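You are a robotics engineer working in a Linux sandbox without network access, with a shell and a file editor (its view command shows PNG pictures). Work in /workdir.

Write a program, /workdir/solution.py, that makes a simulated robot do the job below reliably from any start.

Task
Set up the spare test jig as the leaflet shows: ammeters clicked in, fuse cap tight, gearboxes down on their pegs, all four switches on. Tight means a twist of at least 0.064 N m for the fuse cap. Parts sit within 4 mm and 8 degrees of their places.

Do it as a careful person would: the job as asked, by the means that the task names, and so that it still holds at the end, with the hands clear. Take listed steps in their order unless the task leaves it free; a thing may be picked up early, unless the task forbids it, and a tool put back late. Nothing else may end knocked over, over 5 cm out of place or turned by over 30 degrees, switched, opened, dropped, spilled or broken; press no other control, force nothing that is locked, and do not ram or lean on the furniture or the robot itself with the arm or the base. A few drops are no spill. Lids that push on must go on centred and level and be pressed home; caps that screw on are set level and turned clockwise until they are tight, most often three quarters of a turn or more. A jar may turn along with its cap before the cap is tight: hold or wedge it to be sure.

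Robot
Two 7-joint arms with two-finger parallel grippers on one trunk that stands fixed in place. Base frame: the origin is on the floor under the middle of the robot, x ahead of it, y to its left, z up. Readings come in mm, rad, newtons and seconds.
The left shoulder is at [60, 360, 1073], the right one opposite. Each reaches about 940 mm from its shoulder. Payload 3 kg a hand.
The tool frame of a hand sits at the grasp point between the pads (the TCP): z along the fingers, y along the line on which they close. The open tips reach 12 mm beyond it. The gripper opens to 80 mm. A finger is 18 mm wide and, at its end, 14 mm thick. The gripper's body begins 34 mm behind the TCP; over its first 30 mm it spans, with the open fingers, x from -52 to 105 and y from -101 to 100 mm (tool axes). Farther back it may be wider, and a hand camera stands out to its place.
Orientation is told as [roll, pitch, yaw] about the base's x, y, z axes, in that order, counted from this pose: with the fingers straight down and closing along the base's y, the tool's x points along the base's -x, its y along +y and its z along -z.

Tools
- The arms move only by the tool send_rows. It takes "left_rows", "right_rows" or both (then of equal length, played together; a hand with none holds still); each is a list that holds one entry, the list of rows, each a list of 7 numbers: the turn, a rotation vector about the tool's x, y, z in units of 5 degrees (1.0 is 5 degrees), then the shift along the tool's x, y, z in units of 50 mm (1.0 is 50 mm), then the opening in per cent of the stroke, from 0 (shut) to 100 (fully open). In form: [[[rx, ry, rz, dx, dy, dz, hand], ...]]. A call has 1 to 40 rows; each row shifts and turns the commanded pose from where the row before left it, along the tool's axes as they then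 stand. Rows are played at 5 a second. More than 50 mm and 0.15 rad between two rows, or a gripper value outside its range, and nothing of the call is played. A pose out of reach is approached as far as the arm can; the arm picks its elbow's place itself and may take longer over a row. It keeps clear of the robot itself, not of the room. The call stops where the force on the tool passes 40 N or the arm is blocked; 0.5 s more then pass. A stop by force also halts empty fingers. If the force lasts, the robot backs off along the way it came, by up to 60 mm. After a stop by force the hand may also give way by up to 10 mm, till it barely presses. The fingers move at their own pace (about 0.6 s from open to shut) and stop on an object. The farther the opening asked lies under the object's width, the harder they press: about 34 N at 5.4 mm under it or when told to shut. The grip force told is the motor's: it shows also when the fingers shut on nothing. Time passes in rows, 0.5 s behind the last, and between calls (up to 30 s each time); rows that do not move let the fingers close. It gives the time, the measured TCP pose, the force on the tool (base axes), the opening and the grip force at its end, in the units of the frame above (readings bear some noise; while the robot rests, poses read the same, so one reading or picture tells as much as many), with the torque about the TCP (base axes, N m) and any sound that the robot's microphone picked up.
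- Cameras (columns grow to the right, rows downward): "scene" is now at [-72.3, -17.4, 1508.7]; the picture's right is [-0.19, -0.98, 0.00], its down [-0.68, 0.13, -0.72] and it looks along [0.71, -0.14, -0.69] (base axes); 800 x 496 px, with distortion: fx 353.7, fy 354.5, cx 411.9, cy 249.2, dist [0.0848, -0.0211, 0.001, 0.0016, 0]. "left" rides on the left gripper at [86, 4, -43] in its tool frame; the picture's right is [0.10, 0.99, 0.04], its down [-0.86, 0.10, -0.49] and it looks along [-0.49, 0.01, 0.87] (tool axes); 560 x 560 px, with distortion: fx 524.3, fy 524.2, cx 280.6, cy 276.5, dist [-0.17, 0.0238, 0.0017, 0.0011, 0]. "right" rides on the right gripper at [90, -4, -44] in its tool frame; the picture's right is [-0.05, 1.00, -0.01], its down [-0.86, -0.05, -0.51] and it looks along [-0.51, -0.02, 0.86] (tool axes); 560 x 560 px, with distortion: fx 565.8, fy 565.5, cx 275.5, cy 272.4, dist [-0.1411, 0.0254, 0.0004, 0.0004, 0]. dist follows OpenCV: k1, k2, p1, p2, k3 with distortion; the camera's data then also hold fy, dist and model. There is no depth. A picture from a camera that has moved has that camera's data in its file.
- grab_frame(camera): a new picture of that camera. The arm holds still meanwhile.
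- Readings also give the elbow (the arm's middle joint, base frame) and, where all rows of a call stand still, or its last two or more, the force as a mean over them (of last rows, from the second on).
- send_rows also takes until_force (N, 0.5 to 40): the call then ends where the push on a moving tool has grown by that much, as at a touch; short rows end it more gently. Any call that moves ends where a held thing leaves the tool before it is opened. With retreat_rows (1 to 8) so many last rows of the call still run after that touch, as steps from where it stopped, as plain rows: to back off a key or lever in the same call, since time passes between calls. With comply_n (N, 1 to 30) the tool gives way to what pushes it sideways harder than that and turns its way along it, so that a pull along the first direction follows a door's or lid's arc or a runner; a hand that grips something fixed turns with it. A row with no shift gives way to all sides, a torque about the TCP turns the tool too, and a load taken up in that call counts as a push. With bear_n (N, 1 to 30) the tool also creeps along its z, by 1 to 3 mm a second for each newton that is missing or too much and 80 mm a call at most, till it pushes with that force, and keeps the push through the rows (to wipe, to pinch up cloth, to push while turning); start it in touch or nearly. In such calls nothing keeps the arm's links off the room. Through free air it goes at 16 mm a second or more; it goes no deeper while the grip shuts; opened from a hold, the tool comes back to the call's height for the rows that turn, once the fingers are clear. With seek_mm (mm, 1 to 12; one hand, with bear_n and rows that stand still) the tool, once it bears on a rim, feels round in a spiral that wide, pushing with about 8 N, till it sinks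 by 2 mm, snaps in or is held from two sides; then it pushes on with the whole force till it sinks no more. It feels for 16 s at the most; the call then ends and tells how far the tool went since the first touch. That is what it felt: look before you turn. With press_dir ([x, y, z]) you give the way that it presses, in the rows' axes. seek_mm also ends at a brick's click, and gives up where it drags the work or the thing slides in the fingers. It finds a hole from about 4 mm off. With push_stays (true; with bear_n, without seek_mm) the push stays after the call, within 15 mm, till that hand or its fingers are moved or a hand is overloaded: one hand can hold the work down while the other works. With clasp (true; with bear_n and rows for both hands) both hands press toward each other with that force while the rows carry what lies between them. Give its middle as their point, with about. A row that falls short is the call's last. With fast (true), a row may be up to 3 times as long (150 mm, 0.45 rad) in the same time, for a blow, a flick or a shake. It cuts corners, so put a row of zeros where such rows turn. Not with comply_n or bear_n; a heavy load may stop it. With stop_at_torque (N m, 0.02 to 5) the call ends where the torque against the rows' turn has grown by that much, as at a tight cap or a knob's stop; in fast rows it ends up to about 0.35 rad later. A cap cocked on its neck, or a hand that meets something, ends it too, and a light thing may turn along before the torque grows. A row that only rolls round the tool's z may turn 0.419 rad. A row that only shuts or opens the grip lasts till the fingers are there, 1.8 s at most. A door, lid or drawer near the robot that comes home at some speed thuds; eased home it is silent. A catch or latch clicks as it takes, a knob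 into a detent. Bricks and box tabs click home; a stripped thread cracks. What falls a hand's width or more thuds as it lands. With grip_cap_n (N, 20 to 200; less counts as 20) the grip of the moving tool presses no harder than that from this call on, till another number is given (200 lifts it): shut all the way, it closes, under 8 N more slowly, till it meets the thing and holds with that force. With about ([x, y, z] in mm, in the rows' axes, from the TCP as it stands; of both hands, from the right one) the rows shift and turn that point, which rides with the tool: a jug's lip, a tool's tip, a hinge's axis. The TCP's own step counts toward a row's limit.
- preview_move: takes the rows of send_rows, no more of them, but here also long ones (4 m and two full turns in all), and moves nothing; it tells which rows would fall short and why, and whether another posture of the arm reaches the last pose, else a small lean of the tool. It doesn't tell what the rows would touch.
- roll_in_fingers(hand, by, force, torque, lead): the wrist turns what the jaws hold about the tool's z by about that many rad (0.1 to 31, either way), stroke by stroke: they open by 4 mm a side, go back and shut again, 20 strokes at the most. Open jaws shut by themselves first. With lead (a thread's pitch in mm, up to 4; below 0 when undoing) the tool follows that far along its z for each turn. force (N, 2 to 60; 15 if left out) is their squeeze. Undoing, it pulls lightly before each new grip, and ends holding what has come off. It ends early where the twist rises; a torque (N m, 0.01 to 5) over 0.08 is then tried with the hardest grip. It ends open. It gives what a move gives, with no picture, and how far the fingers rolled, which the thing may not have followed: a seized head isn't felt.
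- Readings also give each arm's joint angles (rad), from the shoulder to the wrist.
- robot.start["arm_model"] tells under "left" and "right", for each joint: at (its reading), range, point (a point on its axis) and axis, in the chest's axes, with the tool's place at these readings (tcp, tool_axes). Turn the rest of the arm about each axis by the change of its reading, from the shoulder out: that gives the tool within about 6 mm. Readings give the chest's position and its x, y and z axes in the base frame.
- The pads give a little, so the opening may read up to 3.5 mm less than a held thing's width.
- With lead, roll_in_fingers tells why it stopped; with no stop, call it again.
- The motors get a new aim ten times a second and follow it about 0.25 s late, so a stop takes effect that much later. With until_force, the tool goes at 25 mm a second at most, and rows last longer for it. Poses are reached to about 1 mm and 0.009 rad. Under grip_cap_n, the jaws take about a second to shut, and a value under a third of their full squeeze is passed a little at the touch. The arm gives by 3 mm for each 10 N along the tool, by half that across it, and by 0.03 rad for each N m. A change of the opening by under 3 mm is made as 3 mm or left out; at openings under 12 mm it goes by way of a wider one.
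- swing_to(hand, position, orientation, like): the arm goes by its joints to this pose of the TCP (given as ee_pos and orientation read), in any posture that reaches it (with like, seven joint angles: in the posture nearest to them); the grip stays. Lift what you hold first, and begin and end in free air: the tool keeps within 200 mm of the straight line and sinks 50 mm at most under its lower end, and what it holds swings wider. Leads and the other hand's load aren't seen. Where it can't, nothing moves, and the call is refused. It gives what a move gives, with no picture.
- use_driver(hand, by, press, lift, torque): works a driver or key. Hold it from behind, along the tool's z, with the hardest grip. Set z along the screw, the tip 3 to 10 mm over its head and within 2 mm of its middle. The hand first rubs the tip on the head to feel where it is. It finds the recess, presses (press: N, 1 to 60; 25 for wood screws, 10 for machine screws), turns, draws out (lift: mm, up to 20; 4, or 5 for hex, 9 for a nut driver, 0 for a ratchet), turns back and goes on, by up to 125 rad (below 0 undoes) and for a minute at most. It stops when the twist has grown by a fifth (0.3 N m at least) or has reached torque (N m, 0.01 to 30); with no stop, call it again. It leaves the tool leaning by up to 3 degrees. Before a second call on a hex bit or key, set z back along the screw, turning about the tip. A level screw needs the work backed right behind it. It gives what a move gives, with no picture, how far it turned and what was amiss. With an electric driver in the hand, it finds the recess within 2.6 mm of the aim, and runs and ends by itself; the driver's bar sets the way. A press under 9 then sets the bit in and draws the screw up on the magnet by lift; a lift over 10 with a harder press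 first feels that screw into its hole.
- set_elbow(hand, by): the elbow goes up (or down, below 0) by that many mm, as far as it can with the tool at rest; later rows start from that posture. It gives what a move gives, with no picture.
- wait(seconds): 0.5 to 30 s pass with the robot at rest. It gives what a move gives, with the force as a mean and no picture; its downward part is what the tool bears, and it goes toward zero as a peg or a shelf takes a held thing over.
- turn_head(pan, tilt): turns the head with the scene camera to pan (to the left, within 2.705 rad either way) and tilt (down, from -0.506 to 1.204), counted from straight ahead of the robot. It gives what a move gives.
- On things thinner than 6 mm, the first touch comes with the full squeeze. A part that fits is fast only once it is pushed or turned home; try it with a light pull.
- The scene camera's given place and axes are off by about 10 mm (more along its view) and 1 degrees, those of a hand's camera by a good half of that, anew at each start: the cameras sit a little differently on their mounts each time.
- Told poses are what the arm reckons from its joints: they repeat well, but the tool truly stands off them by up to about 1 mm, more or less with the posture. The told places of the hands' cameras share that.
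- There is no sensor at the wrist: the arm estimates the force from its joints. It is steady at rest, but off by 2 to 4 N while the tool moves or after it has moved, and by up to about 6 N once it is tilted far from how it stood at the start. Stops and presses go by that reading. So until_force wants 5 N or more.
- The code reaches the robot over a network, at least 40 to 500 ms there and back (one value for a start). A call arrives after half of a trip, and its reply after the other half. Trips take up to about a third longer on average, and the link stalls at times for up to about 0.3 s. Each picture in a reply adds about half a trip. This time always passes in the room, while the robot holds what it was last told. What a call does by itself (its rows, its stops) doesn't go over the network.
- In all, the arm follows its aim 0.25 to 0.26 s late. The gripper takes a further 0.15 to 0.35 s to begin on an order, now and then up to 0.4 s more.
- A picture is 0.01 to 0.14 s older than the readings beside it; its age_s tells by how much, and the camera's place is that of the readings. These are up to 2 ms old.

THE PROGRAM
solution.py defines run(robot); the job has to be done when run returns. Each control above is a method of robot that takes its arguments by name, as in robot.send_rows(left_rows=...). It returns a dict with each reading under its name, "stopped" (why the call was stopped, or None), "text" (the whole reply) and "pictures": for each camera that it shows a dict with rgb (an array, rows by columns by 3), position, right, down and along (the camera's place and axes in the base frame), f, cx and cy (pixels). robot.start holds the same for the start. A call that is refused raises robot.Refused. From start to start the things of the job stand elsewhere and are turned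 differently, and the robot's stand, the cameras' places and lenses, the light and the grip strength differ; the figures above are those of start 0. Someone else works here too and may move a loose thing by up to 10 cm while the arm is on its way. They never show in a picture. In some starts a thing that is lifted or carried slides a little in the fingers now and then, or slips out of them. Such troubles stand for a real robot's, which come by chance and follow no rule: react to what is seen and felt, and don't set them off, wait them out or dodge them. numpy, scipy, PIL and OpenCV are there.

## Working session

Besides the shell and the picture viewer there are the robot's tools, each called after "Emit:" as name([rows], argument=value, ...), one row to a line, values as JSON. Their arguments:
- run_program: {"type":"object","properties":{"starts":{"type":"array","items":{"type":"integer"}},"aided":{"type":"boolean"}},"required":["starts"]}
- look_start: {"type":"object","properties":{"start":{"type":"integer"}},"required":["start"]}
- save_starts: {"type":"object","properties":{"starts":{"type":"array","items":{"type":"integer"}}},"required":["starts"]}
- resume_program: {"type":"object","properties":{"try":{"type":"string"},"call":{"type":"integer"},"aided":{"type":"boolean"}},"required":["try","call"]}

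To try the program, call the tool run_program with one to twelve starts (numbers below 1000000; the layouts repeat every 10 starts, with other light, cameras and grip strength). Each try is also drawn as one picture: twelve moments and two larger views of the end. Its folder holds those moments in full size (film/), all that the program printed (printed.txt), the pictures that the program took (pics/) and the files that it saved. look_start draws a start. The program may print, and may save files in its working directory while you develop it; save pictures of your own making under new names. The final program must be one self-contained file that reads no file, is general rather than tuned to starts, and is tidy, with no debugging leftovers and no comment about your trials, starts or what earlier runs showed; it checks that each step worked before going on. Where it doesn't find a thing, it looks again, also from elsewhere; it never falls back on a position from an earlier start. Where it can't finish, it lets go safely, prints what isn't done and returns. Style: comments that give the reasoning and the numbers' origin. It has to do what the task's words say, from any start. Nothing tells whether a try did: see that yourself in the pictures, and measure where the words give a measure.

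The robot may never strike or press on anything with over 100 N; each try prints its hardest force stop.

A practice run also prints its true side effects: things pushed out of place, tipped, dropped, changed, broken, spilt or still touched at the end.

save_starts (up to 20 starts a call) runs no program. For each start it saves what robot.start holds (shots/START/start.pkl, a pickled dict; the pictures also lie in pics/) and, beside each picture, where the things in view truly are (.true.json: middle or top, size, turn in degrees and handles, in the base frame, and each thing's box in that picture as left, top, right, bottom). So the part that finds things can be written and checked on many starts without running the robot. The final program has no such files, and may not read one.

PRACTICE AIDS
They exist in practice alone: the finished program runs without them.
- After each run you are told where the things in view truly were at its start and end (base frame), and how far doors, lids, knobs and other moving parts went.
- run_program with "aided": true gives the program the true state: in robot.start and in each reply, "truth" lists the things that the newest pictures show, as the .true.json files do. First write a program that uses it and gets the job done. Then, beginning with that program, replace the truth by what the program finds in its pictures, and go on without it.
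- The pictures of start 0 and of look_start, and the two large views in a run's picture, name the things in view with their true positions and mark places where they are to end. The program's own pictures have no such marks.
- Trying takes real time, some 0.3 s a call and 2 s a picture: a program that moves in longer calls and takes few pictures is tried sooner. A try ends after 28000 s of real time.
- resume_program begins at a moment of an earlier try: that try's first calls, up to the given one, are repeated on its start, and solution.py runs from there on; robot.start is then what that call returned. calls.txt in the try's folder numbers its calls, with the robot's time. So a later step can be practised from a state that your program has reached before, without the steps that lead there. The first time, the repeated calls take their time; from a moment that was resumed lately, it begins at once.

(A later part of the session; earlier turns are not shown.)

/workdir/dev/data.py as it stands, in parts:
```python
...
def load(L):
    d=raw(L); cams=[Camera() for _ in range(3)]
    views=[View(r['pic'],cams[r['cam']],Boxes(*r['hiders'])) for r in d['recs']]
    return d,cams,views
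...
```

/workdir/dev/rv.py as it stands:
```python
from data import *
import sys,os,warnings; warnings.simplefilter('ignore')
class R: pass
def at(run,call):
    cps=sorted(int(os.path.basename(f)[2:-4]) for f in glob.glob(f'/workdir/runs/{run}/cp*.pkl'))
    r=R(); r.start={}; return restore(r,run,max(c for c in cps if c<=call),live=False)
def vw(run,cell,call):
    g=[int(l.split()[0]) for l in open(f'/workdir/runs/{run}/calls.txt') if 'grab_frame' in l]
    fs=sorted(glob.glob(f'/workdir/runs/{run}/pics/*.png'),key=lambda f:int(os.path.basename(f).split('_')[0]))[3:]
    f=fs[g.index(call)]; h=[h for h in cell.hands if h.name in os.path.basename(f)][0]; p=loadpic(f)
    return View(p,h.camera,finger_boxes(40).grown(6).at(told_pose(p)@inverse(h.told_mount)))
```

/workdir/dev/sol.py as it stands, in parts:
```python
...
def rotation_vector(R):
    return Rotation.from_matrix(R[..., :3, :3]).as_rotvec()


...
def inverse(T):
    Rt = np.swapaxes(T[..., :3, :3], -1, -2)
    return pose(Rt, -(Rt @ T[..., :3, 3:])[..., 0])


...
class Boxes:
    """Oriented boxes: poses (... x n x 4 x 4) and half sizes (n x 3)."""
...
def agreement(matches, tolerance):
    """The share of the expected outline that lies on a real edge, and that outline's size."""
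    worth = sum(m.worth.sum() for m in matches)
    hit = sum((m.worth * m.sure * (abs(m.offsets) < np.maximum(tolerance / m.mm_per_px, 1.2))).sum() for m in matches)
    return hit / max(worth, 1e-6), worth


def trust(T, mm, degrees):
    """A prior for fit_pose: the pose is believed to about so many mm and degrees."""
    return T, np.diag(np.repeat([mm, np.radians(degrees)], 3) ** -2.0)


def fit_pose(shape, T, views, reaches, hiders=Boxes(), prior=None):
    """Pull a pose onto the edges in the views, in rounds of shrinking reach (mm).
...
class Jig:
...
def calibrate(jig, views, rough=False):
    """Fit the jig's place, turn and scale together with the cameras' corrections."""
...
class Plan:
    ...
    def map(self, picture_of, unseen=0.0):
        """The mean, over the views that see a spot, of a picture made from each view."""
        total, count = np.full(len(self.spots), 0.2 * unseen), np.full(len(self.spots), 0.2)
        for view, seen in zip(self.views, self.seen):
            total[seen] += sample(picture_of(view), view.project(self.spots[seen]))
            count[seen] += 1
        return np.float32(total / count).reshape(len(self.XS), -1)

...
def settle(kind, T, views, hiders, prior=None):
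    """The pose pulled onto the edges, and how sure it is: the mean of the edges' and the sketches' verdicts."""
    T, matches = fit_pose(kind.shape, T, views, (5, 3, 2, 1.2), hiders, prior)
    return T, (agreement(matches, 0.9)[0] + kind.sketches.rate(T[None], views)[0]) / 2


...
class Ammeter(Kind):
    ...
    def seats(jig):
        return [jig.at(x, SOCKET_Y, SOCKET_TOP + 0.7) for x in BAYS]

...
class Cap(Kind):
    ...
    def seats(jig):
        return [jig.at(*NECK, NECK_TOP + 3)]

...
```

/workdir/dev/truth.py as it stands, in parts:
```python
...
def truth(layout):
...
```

View /workdir/pics/m.png

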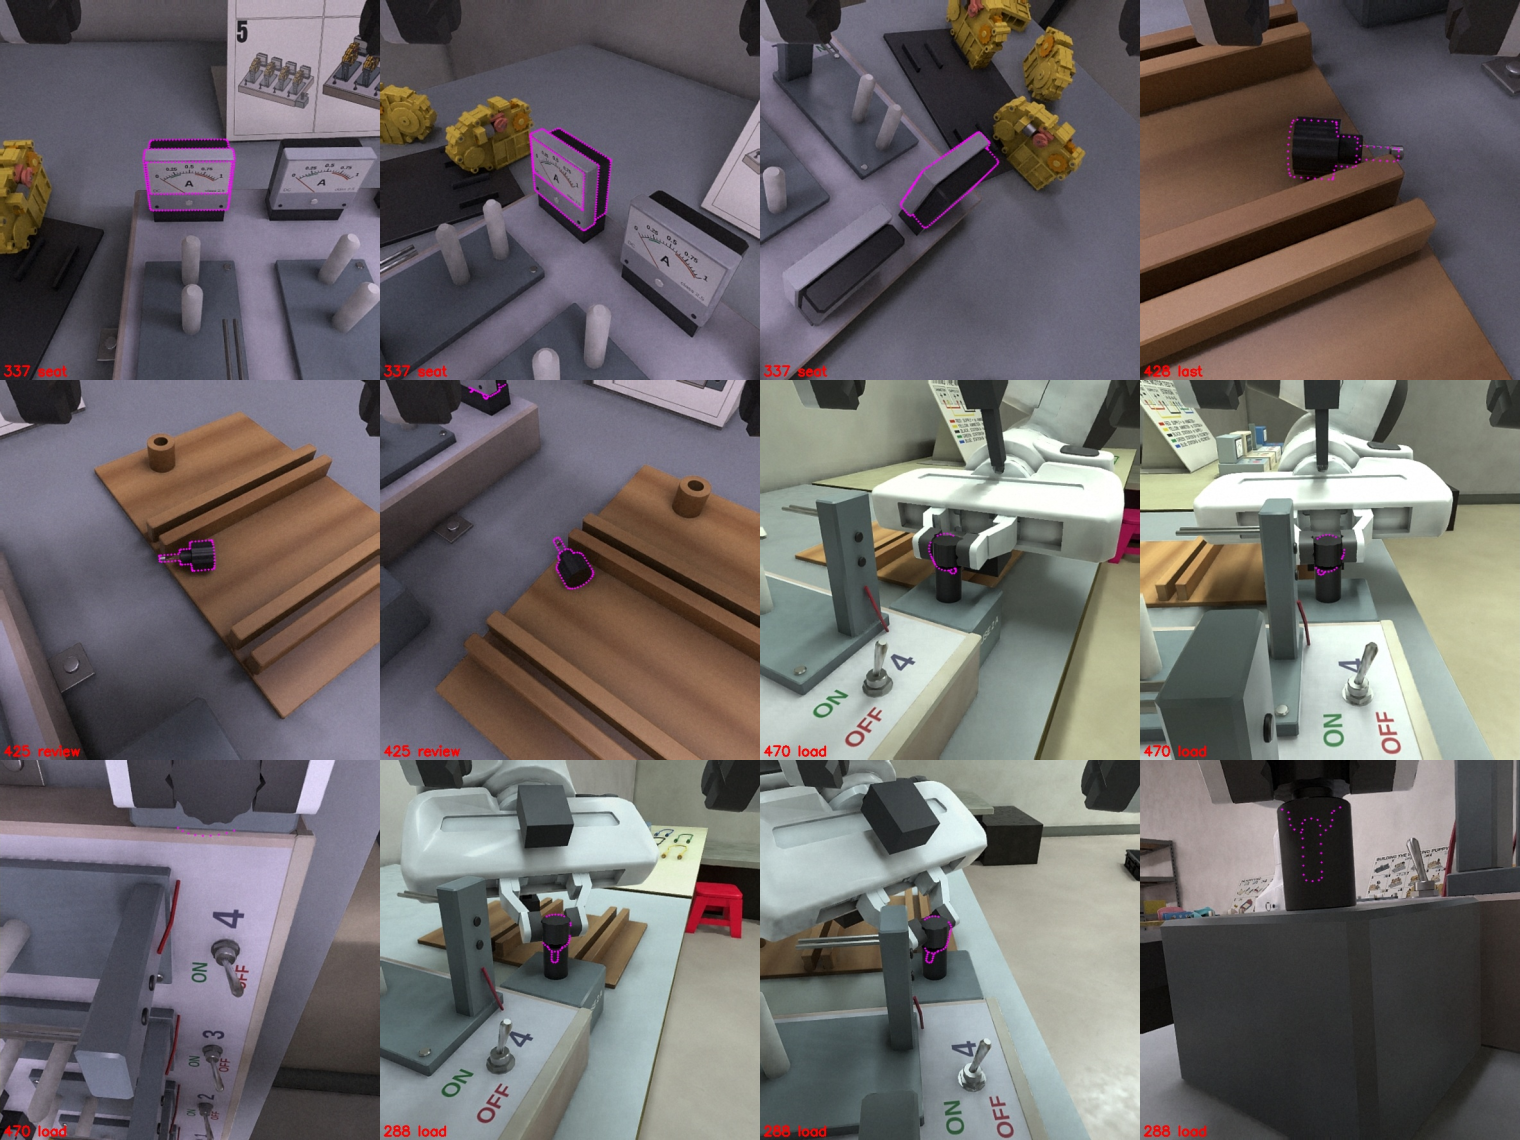

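```bash
cd /workdir && cat src/45_jig.py; ls runs/032_start120 | grep -v -E "^(cp|v0)"; ls runs/032_start120/pics | head -8; cat runs/032_start120/pics/004*.json | head -c 700
```

```text
# ---------------------------------------------------------------------------
# Finding the jig, which also serves to calibrate the cameras.
# ---------------------------------------------------------------------------

USUAL_BENCH_HEIGHT = 740.0  # only a first guess for the search; the true height is fitted


class Jig:
    def __init__(self, T, scale):
        self.T, self.scale = T, scale
        self.shape = Shape(jig_solids(), scale, 4.0)
        self.boxes = Boxes.spanning(jig_spans(), scale).at(T)
        self.bench = T[2, 3]
        self.bearing = np.degrees(np.arctan2(T[1, 1], T[0, 1]))  # of the look from its front to its back

    def at(self, x, y, z):
        """The pose with the jig's axes at a place given in model measures."""
        return self.T @ shift(self.scale * np.array([x, y, z], float))

    def point(self, x, y, z):
        """A place given in mm along the jig's axes."""
        return apply(self.T, [x, y, z])

    def covers(self, points):
        x, y, _ = np.moveaxis(apply(inverse(self.T), points), -1, 0) / self.scale
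        return (abs(x) < 200) & (y > -29) & (y < 232)

    def floor_under(self, point):
        return self.bench + DECK * self.scale * self.covers(point)


def spot_jig(view):
    """Match the jig's plan (white deck, grey plates, black sockets) against a view laid flat."""
    cell = 4.0
    level = USUAL_BENCH_HEIGHT + PLATE_TOP
    xs, ys = np.arange(200, 1300, cell), np.arange(-1000, 1000, cell)
    ground = np.stack(np.broadcast_arrays(xs[:, None], ys, level), -1)
    flat = sample(view.look[..., 0], view.project(ground), 1.0)
    offsets = np.stack(np.meshgrid(*[np.arange(-72, 73) * cell] * 2, indexing="ij"), -1)
    best = (-1, None, None)
    for yaw, scale in zip(*grid(np.arange(-126, -53, 3), np.arange(0.88, 1.17, 0.035))):
        axes = turn(EZ, yaw)
        x, y = np.moveaxis(offsets @ axes[:2, :2] / scale + [0, 105], -1, 0)
        from_bay = abs(x % 100 - 50)
        inside = (abs(x) < 196) & (y > -24) & (y < 232)
        plan = 1.0 - 0.5 * ((from_bay < 34) & (y > 24) & (y < 150)) - 0.9 * ((from_bay < 30) & (y > 186) & (y < 224))
        plan = cv2.GaussianBlur(np.float32(plan), (0, 0), 0.8)
        match = np.nan_to_num(cv2.matchTemplate(flat, plan, cv2.TM_CCOEFF_NORMED, mask=np.uint8(inside)), posinf=0)
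        match[match > 1] = 0
        i, j = np.unravel_index(match.argmax(), match.shape)
        if match[i, j] > best[0]:
            middle = shift([xs[i + 72], ys[j + 72], USUAL_BENCH_HEIGHT])
            best = (match[i, j], middle @ axes @ shift([0, -105 * scale, 0]), scale)
    return Jig(*best[1:]) if best[0] > 0.45 else None


def slide_onto(jig, view, reach):
    """The level shift of the jig under which its light and dark surfaces best match the view."""
    points, normals, material = jig.shape.skin(90)
    eye = apply(inverse(jig.T), view.eye)
    seen = (((eye - points) * normals).sum(1) > 0) & (points[:, 2] > DECK * jig.scale - 1)
    seen[seen] = jig.shape.cast(eye, points[seen]).min(1) > 0.999
    seen &= view.sees(apply(jig.T, points))
    points, expected = apply(jig.T, points[seen]), LOOK_TABLE[material[seen], 0]
    if len(points) < 100:
        return points[:0], np.zeros(3)
    steps = np.arange(-reach, reach + 1, 3)
    shifts = np.stack(grid(steps, steps, [0]), 1)
    found = sample(view.look[..., 0], view.project(points + shifts[:, None]), np.nan)
    found = np.nan_to_num(found - np.nanmean(found, 1, keepdims=True))
    return points, shifts[(unit(found) @ (expected - expected.mean())).argmax()]


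def calibrate(jig, views, rough=False):
    """Fit the jig's place, turn and scale together with the cameras' corrections."""
    cameras = list({id(view.camera): view.camera for view in views}.values())
    # A camera is said to be off by some mm and tenths of a degree.
    usual_error = np.tile([8.0, 8, 8, 0.015, 0.015, 0.015], len(cameras))

    def solve(misses, softness):
        first = np.concatenate([np.r_[c.correction[:3, 3], rotation_vector(c.correction)] for c in cameras])

        def placed(x):
            for camera, step in zip(cameras, (x[5:] * usual_error).reshape(-1, 6)):
                camera.correction = nudged(np.eye(4), step)
            return jig.T @ shift(x[:3]) @ turn(EZ, x[3] / 4), 1 + x[4] / 200

        fit = least_squares(lambda x: np.r_[misses(*placed(x)), softness * x[5:], x[:5] / 100],
                            np.r_[np.zeros(5), first / usual_error], loss="cauchy", f_scale=softness, max_nfev=15)
        T, growth = placed(fit.x)
        return Jig(T, jig.scale * growth)

    for reach in (42, 18) if rough else ():
        slid = [(view, *slide_onto(jig, view, reach)) for view in views]
        pairs = [(view, apply(inverse(jig.T), points[::40]), view.project(points[::40] + step))
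                 for view, points, step in slid]
        jig = solve(lambda T, growth: np.concatenate(
            [(view.project(apply(T, points * growth)) - uv).ravel() for view, points, uv in pairs]), 8)
    for reach in (8, 6, 4, 3, 2, 1.2) if rough else (2, 1.2, 1):
        matches = [Edges(jig.shape, jig.T, view, reach) for view in views]
        jig = solve(lambda T, growth: np.concatenate(
            [np.sqrt(m.worth * m.sure) * m.misses(m.view.project(apply(T, m.points * growth)))
             / np.maximum(m.mm_per_px / 0.6, 1) for m in matches]), 0.3 * reach)
    return jig, [agreement([m], 0.8)[0] for m in matches]


def bench_colour(jig, views):
    """The bench top's colour in these views: the commonest one beside the jig."""
    x, y, z = grid(np.r_[-560:-220:8, 280:580:8], np.arange(-20, 420, 8), [0])
    spots = apply(jig.T, np.c_[x, y, z])
    colours = np.concatenate([sample(view.rgb, view.project(spots[view.sees(spots, jig.boxes)])) for view in views])
    logs = np.log(colours + 1.0)
    if len(logs) < 200:
        return None
    traits = np.c_[logs[:, 1] / 0.2, (logs[:, 0] - logs[:, 2]) / 0.06]
    tries = traits[::len(traits) // 200]
    alike = norm(tries[:, None] - traits, axis=2) < 1
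    return np.median(colours[alike[(alike.sum(1) * np.exp(0.2 * tries[:, 0])).argmax()]], 0)


calls.txt
film
film.png
log.txt
pics
printed.txt
solution.py
start.pkl
000_left.json
000_left.png
000_right.json
000_right.png
000_scene.json
000_scene.png
003_scene.json
003_scene.pngcat: 'runs/032_start120/pics/004*.json': No such file or directory
```

```bash
cd /workdir/dev && cat truth.py; cat > t_cal2.py <<'EOF'
from rv import *
RUNS=sorted(os.path.basename(r) for r in glob.glob('/workdir/runs/*_start1??') if os.path.exists(r+'/start.pkl'))
def true_jig(L):
    t=truth(L); S=np.array([[v for k,v in t.items() if n+' switch' in k][0] for n in ('first','second','third','fourth')]) if isinstance(t,dict) else None
    return S
print(RUNS); print(str(truth(0))[:1500])
EOF
python t_cal2.py
```

```text
from tools import *
from sol import *
def truth(layout):
    out={}; sw={}
    for s in (layout%10,layout%10+10):
        for t in json.load(open(f'/workdir/shots/{s}/pics/000_scene.true.json'))['things']:
            if 'switch' in t['name']: sw[('first','second','third','fourth').index(t['name'].split()[2])]=np.array(t['pivot'])
            elif not any(norm(np.subtract(t['centre'],o['centre']))<5 for o in out.get(t['name'],[])): out.setdefault(t['name'],[]).append(t)
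    if len(sw)<2:
        for f in glob.glob(f'/workdir/shots/*{layout%10}/pics/*.true.json'):
            for t in json.load(open(f))['things']:
                if 'switch' in t['name']: sw[('first','second','third','fourth').index(t['name'].split()[2])]=np.array(t['pivot'])
    k=np.array(list(sw)); d,c=np.polyfit(k-1.5,np.array(list(sw.values())),1); s=norm(d)/100; X=unit(d*[1,1,0])
    out['scale']=s; out['jig']=frame(EZ,X,c+X*12*s-EZ*53*s); return out
['026_start105', '026_start108', '031_start110', '031_start112', '031_start118', '031_start119', '032_start111', '032_start113', '032_start114', '032_start116', '032_start117', '032_start120']
{'yellow gearbox': [{'name': 'yellow gearbox', 'centre': [750.0, 218.0, 781.0], 'size': [40.0, 108.0, 78.0], 'yaw': -119.0, 'tilt': 0, 'foot_top_z': [742.0, 820.0], 'box': [266, 231, 296, 266]}, {'name': 'yellow gearbox', 'centre': [774.0, 51.0, 775.0], 'size': [40.0, 108.0, 78.0], 'yaw': 77.0, 'tilt': 47, 'foot_top_z': [725.0, 825.0], 'box': [328, 224, 352, 258]}, {'name': 'yellow gearbox', 'centre': [897.0, 95.0, 781.0], 'size': [40.0, 108.0, 78.0], 'yaw': -100.0, 'tilt': 0, 'foot_top_z': [742.0, 820.0], 'box': [316, 199, 332, 228]}, {'name': 'yellow gearbox', 'centre': [872.0, 258.0, 775.0], 'size': [40.0, 108.0, 78.0], 'yaw': 30.0, 'tilt': 0, 'foot_top_z': [736.0, 814.0], 'box': [253, 213, 290, 244]}], 'plug-in ammeter': [{'name': 'plug-in ammeter', 'centre': [699.0, -716.0, 750.0], 'size': [63.0, 28.0, 70.0], 'yaw': 81.0, 'tilt': 90, 'foot_top_z': [736.0, 763.0], 'box': [566, 222, 594, 239]}, {'name': 'plug-in ammeter', 'centre': [564.0, -665.0, 750.0], 'size': [63.0, 28.0, 70.0], 'yaw': -173.0, 'tilt': 90, 'foot_top_z': [736.0, 763.0], 'box': [570, 252, 603, 276]}, {'name': 'plug-in ammeter', 'centre': [692.0, -411.0, 753.0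], 'size': [63.0, 28.0, 70.0], 'yaw': -100.0, 'tilt': 90, 'foot_top_z': [736.0, 770.0], 'box': [478, 235, 503, 255]}, {'name': 'plug-in ammeter', 'centre': [494.0, -526.0, 750.0], 'size': [63.0, 28.0, 70.0], 'yaw': -23.0, 'tilt': 90, 'foot_top_z': [736.0, 763.0], 'box': [542, 275, 571, 302]}], 'fuse cap': [{'name': 'fuse cap', 'centre': [675.0, -472.0
```

```bash
cd /workdir/dev && cat > t_cal2.py <<'EOF'
from rv import *
RUNS=sorted(os.path.basename(r) for r in glob.glob('/workdir/runs/*_start1??') if os.path.exists(r+'/start.pkl'))
def err(jig,L):
    t=truth(L); J=Jig.__new__(Jig); J.T,J.scale=t['jig'],t['scale']
    return np.r_[(inverse(J.at(0,110,60))@jig.at(0,110,60))[:3,3],np.degrees(rotation_vector(inverse(J.T)@jig.T)[2]),100*(jig.scale/J.scale-1)]
if __name__=='__main__':
  E=[]
  for run in RUNS:
    st=pickle.load(open(sorted(glob.glob(f'/workdir/runs/{run}/cp*.pkl'))[0],'rb')); j=Jig(*st['jig']); E.append(err(j,int(run[-1])))
    print(run,E[-1],*[np.r_[h[0][:3,3],np.degrees(rotation_vector(h[0]))].round(1) for h in st['hands']])
  print(np.mean(E,0),np.std(E,0))
EOF
python t_cal2.py; grep -o '"pivot": [^]]*]' ../shots/0/pics/000_scene.true.json | head -3; python -c "
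import json;print([t.get('pivot') for t in json.load(open('/workdir/shots/0/pics/000_scene.true.json'))['things']])"
```

```text
026_start105 [ 0.06 -0.9  -0.24 -0.3  -0.11] [ 0.8 -0.4  2.6 -0.9  0.3  0.5] [ 0.1 -1.9  4.3 -0.7 -0.1 -0.1]
026_start108 [0.82 0.05 0.12 0.35 0.04] [-0.8 -2.4 -6.1 -0.8  0.3  0.1] [-3.5 -0.4 -5.   0.4  0.5 -0.4]
031_start110 [ 0.44 -0.37  1.55 -0.01 -0.48] [-4.1 -0.6  4.4 -0.1  0.3 -0.2] [-3.3 -1.7 -1.5  0.1  0.4 -0.5]
031_start112 [-0.22  0.01  0.45  0.03  0.03] [-2.3 -1.4  6.5  0.1 -0.1 -0.1] [ 1.5  0.6 -1.6 -0.  -0.2  0.3]
031_start118 [ 0.52  0.09  1.55  0.2  -0.22] [-1.4 -0.4 -2.9 -0.5 -0.4  0. ] [ 5.7  2.3  7.8  0.1  0.1 -0.1]
031_start119 [-0.   -0.81  0.29 -0.05 -0.3 ] [-0.2 -3.9 -9.5  0.2 -0.1  0.3] [ 4.3  2.3 -8.7 -0.6  0.2 -0.8]
032_start111 [-0.86 -0.3  -0.77  0.02 -0.21] [-0.4 -2.2 -4.3  0.5 -0.3  0.1] [ 5.2  1.5  3.7 -0.1  0.3  0.7]
032_start113 [-0.34 -0.67  0.18 -0.1  -0.2 ] [ 5.7 -4.1 -5.7  0.4  0.9 -0.5] [-0.4  1.9 11.3  0.2  0.2 -0.1]
032_start114 [ 325.67 -185.01  379.55  -70.16  -67.65] [-4.1  3.8 -1.5 -0.   0.5  0. ] [ 5.4 -2.7 -8.7 -0.7 -0.9 -0.2]
032_start116 [ 0.66 -0.28  0.1  -0.15  0.05] [  5.5   6.4 -11.3  -0.5   0.    0.3] [ 2.   1.9  0.3 -0.2  0.   0.3]
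032_start117 [ 0.4  -0.98 -0.55 -0.13  0.28] [ 3.3 -2.  -2.5 -0.2  0.3  0.6] [ 2.5  2.9  7.   0.3 -0.1  0.7]
032_start120 [ 1.2   0.02 -1.18  0.4   0.8 ] [ 3.1 -2.9 -9.9  0.1 -0.1 -0.1] [-1.1 -0.3 11.4  0.1  0.2 -0.2]
[ 27.36 -15.76  31.75  -5.82  -5.66] [ 89.95  51.03 104.87  19.4   18.69]
"pivot": [655.0, 10.0, 788.0]
"pivot": [588.0, -279.0, 788.0]
"pivot": [633.0, -86.0, 788.0]
[None, None, None, None, None, None, None, None, None, [655.0, 10.0, 788.0], [588.0, -279.0, 788.0], [633.0, -86.0, 788.0], [611.0, -182.0, 788.0], None]
```

```bash
cd /workdir/dev && cat > t_cal3.py <<'EOF'
from t_cal2 import *
def survey_views(run,cell):
    g=[int(l.split()[0]) for l in open(f'/workdir/runs/{run}/calls.txt') if 'grab_frame' in l]
    return [vw(run,cell,c) for c in g[1:] if c<=46]
def cams(cell): return [np.r_[h.camera.correction[:3,3],np.degrees(rotation_vector(h.camera.correction))].round(1) for h in cell.hands]
if __name__=='__main__':
  for i in map(int,sys.argv[1:]):
    run=RUNS[i]; L=int(run[-1]); cell=at(run,50); views=survey_views(run,cell); jig=cell.jig
    print(run,err(jig,L),*cams(cell))
    sel=[views[k] for k in (2,3,4,5,12,13,14,15)]
    for it in range(2):
        jig,sh=calibrate(jig,sel); jig,sh=calibrate(jig,sel); print('   more',err(jig,L),*cams(cell),np.array(sh))
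    for it in range(2):
        jig,sh=calibrate(jig,views); jig,sh=calibrate(jig,views); print('   all ',err(jig,L),*cams(cell),np.array(sh))
EOF
export OMP_NUM_THREADS=1; python t_cal3.py 11 > /tmp/a.txt & python t_cal3.py 2 > /tmp/b.txt; wait; cat /tmp/a.txt /tmp/b.txt
```

```text
032_start120 [ 1.2   0.02 -1.18  0.4   0.8 ] [ 3.1 -2.9 -9.9  0.1 -0.1 -0.1] [-1.1 -0.3 11.4  0.1  0.2 -0.2]
   more [ 1.19  0.02 -1.23  0.39  0.79] [ 3.1 -2.9 -9.8  0.1 -0.1 -0.1] [-1.  -0.4 11.5  0.1  0.2 -0.2] [0.86 0.87 0.87 0.79 0.77 0.91 0.91 0.95]
   more [ 1.19  0.02 -1.23  0.39  0.79] [ 3.1 -2.9 -9.8  0.1 -0.1 -0.1] [-1.  -0.4 11.5  0.1  0.2 -0.2] [0.86 0.87 0.87 0.79 0.77 0.91 0.91 0.95]
   all  [ 0.26 -0.33 -1.08  0.08  0.16] [ 2.4 -2.1 -8.   0.2 -0.   0.2] [ 3.1 -1.4 12.6  0.  -0.3  0.1] [0.85 0.86 0.87 0.88 0.89 0.85 0.62 0.59 0.66 0.82 0.24 0.91 0.35 0.77 0.9  0.94 0.41 0.12 0.57 0.83]
   all  [ 0.08 -0.42 -0.96  0.06  0.08] [ 2.4 -2.  -7.9  0.2  0.   0.2] [ 3.6 -1.1 12.7  0.1 -0.3  0.1] [0.82 0.94 0.88 0.87 0.89 0.85 0.76 0.58 0.71 0.83 0.42 0.57 0.31 0.79 0.91 0.93 0.27 0.07 0.31 0.9 ]
031_start110 [ 0.44 -0.37  1.55 -0.01 -0.48] [-4.1 -0.6  4.4 -0.1  0.3 -0.2] [-3.3 -1.7 -1.5  0.1  0.4 -0.5]
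   more [ 0.3  -0.27  1.54  0.05 -0.57] [-4.5 -0.4  4.7 -0.1  0.3 -0.3] [-3.2 -1.4 -0.9  0.2  0.4 -0.6] [0.84 0.87 0.79 0.36 0.81 0.87 0.86 0.93]
   more [ 0.3  -0.27  1.54  0.05 -0.57] [-4.5 -0.4  4.7 -0.1  0.3 -0.3] [-3.2 -1.4 -1.   0.2  0.4 -0.6] [0.84 0.87 0.79 0.36 0.81 0.87 0.86 0.93]
   all  [ 0.67 -0.47  1.31 -0.02 -0.23] [-3.1 -0.8  3.5 -0.1  0.1 -0.2] [-3.9 -2.3 -2.2  0.   0.4 -0.5] [0.78 0.9  0.94 0.84 0.81 0.4  0.7  0.   0.25 0.77 0.84 0.93 0.6  0.88 0.88 0.94 0.66 0.86 0.84 0.86]
   all  [ 0.67 -0.47  1.31 -0.02 -0.23] [-3.1 -0.8  3.5 -0.1  0.1 -0.2] [-3.9 -2.3 -2.2  0.   0.4 -0.5] [0.78 0.9  0.94 0.85 0.81 0.4  0.7  0.   0.26 0.78 0.84 0.93 0.6  0.88 0.88 0.94 0.66 0.86 0.84 0.86]
```

```bash
cd /workdir/dev && cat > t_cal4.py <<'EOF'
from t_cal3 import *
for i in map(int,sys.argv[1:]):
    run=RUNS[i]; L=int(run[-1]); cell=at(run,50); views=survey_views(run,cell); jig=cell.jig; e0=err(jig,L); t=time.time()
    for it in range(3): jig,sh=calibrate(jig,views)
    print(run,e0,err(jig,L),round(time.time()-t))
    if i==11:
        cell.jig=jig; V=[vw(run,cell,c) for c in [int(l.split()[0]) for l in open(f'/workdir/runs/{run}/calls.txt') if 'grab' in l and 329<int(l.split()[0])<=337]]
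        S=cell.ammeter.seats(jig)[0]; T,s=settle(cell.ammeter,S,V,jig.boxes); print((inverse(S)@T)[:3,3],s)
        for v in V:
            T,m=fit_pose(jig.shape,jig.T,[v],(4,3,2,1),Boxes(),trust(jig.T,3,0.001)); print('  jig shift',(inverse(jig.T)@T)[:3,3],agreement(m,0.8))
EOF
export OMP_NUM_THREADS=1; python t_cal4.py 0 1 2 3 4 5 > /tmp/a.txt & python t_cal4.py 6 7 9 10 11 > /tmp/b.txt; wait; cat /tmp/a.txt /tmp/b.txt
```

```text
026_start105 [ 0.06 -0.9  -0.24 -0.3  -0.11] [ 0.15 -0.92  0.28 -0.2  -0.2 ] 5
026_start108 [0.82 0.05 0.12 0.35 0.04] [ 0.79  0.04 -0.34  0.26  0.02] 6
031_start110 [ 0.44 -0.37  1.55 -0.01 -0.48] [ 0.67 -0.47  1.31 -0.02 -0.23] 5
031_start112 [-0.22  0.01  0.45  0.03  0.03] [-0.42  0.    0.05  0.01  0.02] 4
031_start118 [ 0.52  0.09  1.55  0.2  -0.22] [ 0.55  0.16  1.26  0.21 -0.18] 4
031_start119 [-0.   -0.81  0.29 -0.05 -0.3 ] [ 0.1  -0.73  0.1  -0.   -0.39] 5
032_start111 [-0.86 -0.3  -0.77  0.02 -0.21] [-1.03 -0.23 -0.36  0.1  -0.21] 5
032_start113 [-0.34 -0.67  0.18 -0.1  -0.2 ] [-0.22 -0.67  0.06 -0.13 -0.14] 5
032_start116 [ 0.66 -0.28  0.1  -0.15  0.05] [ 0.49 -0.27  0.03 -0.14  0.09] 4
032_start117 [ 0.4  -0.98 -0.55 -0.13  0.28] [ 0.37 -1.13 -0.06 -0.07  0.07] 4
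032_start120 [ 1.2   0.02 -1.18  0.4   0.8 ] [ 0.1  -0.4  -0.97  0.06  0.08] 5
[-0.03  0.78 -0.48] 0.713594282987851
  jig shift [-0.95  1.67  0.8 ] (np.float64(0.6832352913574219), np.float64(406.8325133385127))
  jig shift [ 0.13  0.62 -0.25] (np.float64(0.6939244493456226), np.float64(422.7846556729869))
  jig shift [ 3.33  2.18 -0.47] (np.float64(0.5578634641167964), np.float64(460.3330753032942))
```

```bash
cd /workdir && sed -n 1,94p src/10_geometry.py; for r in runs/026* runs/03[12]*; do echo $(basename $r) $(grep "seed fuse" $r/log.txt | head -4 | sed 's/.*cap //') "|" $(grep "review fuse" -A1 $r/log.txt | grep -E "review fuse|searched" | head -3 | sed 's/.*\] //; s/.*searched/s/'); done; grep -h "seed amm" runs/026*/log.txt runs/03[12]*/log.txt | awk '{printf "%.2f/%.2f ", $(NF-1), $NF}'; echo; grep -h "seed gear" runs/026*/log.txt runs/03[12]*/log.txt | awk '{printf "%.2f/%.2f ", $(NF-1), $NF}'
```

```text
# ---------------------------------------------------------------------------
# Geometry. A pose is a 4 x 4 matrix in mm; most helpers also take stacks.
# ---------------------------------------------------------------------------

EX, EY, EZ = np.eye(3)


def unit(v):
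    v = np.asarray(v, float)
    return v / np.maximum(norm(v, axis=-1, keepdims=True), 1e-9)


def angle_between(a, b):
    return np.degrees(np.arccos(np.clip((unit(a) * unit(b)).sum(-1), -1, 1)))


def pose(R=np.eye(3), p=(0, 0, 0)):
    R, p = np.asarray(R, float), np.asarray(p, float)
    T = np.zeros(np.broadcast_shapes(R.shape[:-2], p.shape[:-1]) + (4, 4))
    T[..., :3, :3], T[..., :3, 3], T[..., 3, 3] = R, p, 1
    return T


def shift(p):
    return pose(p=p)


def rotation(vector):
    vector = np.array(vector, float)
    return Rotation.from_rotvec(vector.reshape(-1, 3)).as_matrix().reshape(vector.shape + (3,))


def rotation_vector(R):
    return Rotation.from_matrix(R[..., :3, :3]).as_rotvec()


def turn(axis, degrees, about=(0, 0, 0)):
    R = rotation(np.radians(degrees)[..., None] * unit(axis))
    about = np.asarray(about, float)
    return pose(R, about - (R @ about[..., None])[..., 0])


def frame(z, x, p=(0, 0, 0)):
    """The pose with this z axis and with its x axis as near to x as can be."""
    z = unit(z)
    y = unit(np.cross(z, x))
    return pose(np.stack(np.broadcast_arrays(np.cross(y, z), y, z), -1), p)


def inverse(T):
    Rt = np.swapaxes(T[..., :3, :3], -1, -2)
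    return pose(Rt, -(Rt @ T[..., :3, 3:])[..., 0])


def apply(T, points):
    """Points (3 or n x 3) carried by one pose or by a stack of poses."""
    points = np.asarray(points, float)
    if points.ndim == 1:
        return T[..., :3, :3] @ points + T[..., :3, 3]
    return points @ np.swapaxes(T[..., :3, :3], -1, -2) + T[..., None, :3, 3]


def nudged(T, step):
    """T shifted by step[:3] (mm) and turned by step[3:] (rad) in its own axes."""
    return T @ pose(rotation(step[..., 3:6]), step[..., :3])


def apart(A, B):
    """Distance (mm) and angle (degrees) between poses."""
    cosine = ((A[..., :3, :3] * B[..., :3, :3]).sum((-1, -2)) - 1) / 2
    return norm(A[..., :3, 3] - B[..., :3, 3], axis=-1), np.degrees(np.arccos(np.clip(cosine, -1, 1)))


def grid(*axes):
    """All combinations of the given values, as one flat array per axis."""
    return [a.ravel() for a in np.meshgrid(*[np.asarray(a, float) for a in axes], indexing="ij")]


def first_of_each(items, groups):
    """The items that come first in their group, in their order."""
    return items[np.sort(np.unique(groups, return_index=True)[1])]


class Boxes:
    """Oriented boxes: poses (... x n x 4 x 4) and half sizes (n x 3)."""

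    def __init__(self, poses=np.zeros((0, 4, 4)), halves=np.zeros((0, 3))):
        self.poses, self.halves = poses, halves

    @staticmethod
    def spanning(spans, scale=1.0):
        """Boxes from rows of (x0, x1, y0, y1, z0, z1)."""
        spans = np.array(spans, float).reshape(-1, 3, 2) * scale
        return Boxes(shift(spans.mean(2)), np.ptp(spans, axis=2) / 2)
026_start105 [396. -8.] 1.262 0.915 | 1.043 1.831
026_start108 [500. 76.] 1.139 0.783 | 0.948 1.363 0.951 0.540 0.956 0.461
031_start110 [312. 124.] 1.075 0.774 | 0.773 2.0 0.742 0.132 s 0.742 0.132
031_start112 [252. -32.] 1.120 0.929 | 0.807 0.794 0.204 9.1 s 0.642 48.0
031_start118 [500. 80.] 1.137 0.681 | 0.683 3.2 s 0.750 9.0 0.578 4.5
031_start119 [252. 292.] 1.434 0.917 | 1.026 0.589 1.001 0.386
032_start111 [272. 56.] 1.217 0.856 | 0.962 1.035 0.992 0.796 1.005 0.438
032_start113 [540. 36.] 1.345 0.840 | 1.019 0.758 0.938 0.521 0.958 0.622
032_start114 [416. 136.] 1.002 0.826 | 0.630 1.779 s 0.630 1.779 0.931 2.3
032_start116 [388. 260.] 1.325 0.888 | 1.003 0.743 1.007 0.681 0.928 4.6
032_start117 [344. 368.] 1.493 0.923 | 1.022 3.0 1.030 1.193 0.799 6.7
032_start120 [312. 124.] 0.884 0.574 [-116. 476.] 0.599 0.343 [-208. 56.] 0.586 0.489 [-208. 184.] 0.584 0.429 | 0.642 2.2 s 0.692 6.7 1.000 2.2
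1.25/0.79 1.08/0.31 1.01/0.86 0.97/0.83 1.07/0.85 1.31/0.82 1.30/0.76 1.11/0.69 1.07/0.75 1.21/0.87 0.88/0.88 0.81/0.37 0.79/0.77 0.65/0.28 0.64/0.30 0.62/0.31 0.62/0.32 0.61/0.34 0.60/0.85 1.32/0.88 0.96/0.14 0.92/0.11 0.73/0.77 0.87/0.40 0.86/0.56 0.71/0.24 0.66/0.57 0.64/0.41 0.57/0.32 0.56/0.82 1.39/0.85 1.33/0.81 1.29/0.82 1.10/0.79 1.28/0.84 1.22/0.82 0.91/0.84 0.96/0.80 1.10/0.82 1.21/0.86 1.10/0.77 0.98/0.82 0.71/0.86 1.18/0.77 1.05/0.79 1.03/0.30 0.80/0.12 0.67/0.75 0.77/0.41 0.67/0.73 1.22/0.84 1.15/0.84 1.05/0.81 0.78/0.37 0.70/0.23 0.66/0.87 1.23/0.89 1.20/0.90 0.95/0.32 0.85/0.89 0.89/0.81 1.27/0.89 1.25/0.22 1.24/0.80 1.15/0.81 1.03/0.77 1.13/0.70 0.96/0.80 0.99/0.32 0.93/0.31 0.87/0.65 0.76/0.33 0.76/0.30 0.69/0.77 
1.36/0.74 1.35/0.77 1.23/0.71 1.18/0.77 1.17/0.74 1.15/0.67 1.02/0.73 1.00/0.73 1.29/0.71 1.26/0.78 1.26/0.73 1.16/0.66 1.47/0.77 1.34/0.77 1.23/0.68 1.21/0.80 1.21/0.70 1.17/0.76 1.10/0.75 0.99/0.73 1.33/0.76 1.05/0.82 1.05/0.81 1.10/0.77 1.38/0.86 1.13/0.75 0.98/0.72 0.89/0.66 1.27/0.78 1.12/0.67 0.99/0.64 1.02/0.77 1.32/0.74 1.15/0.70 1.13/0.53 1.12/0.56 1.11/0.76 1.09/0.79 0.97/0.68 0.99/0.65 1.38/0.80 1.33/0.68 1.13/0.73 1.12/0.76 1.28/0.77 1.28/0.75 1.27/0.71 1.23/0.70 
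```

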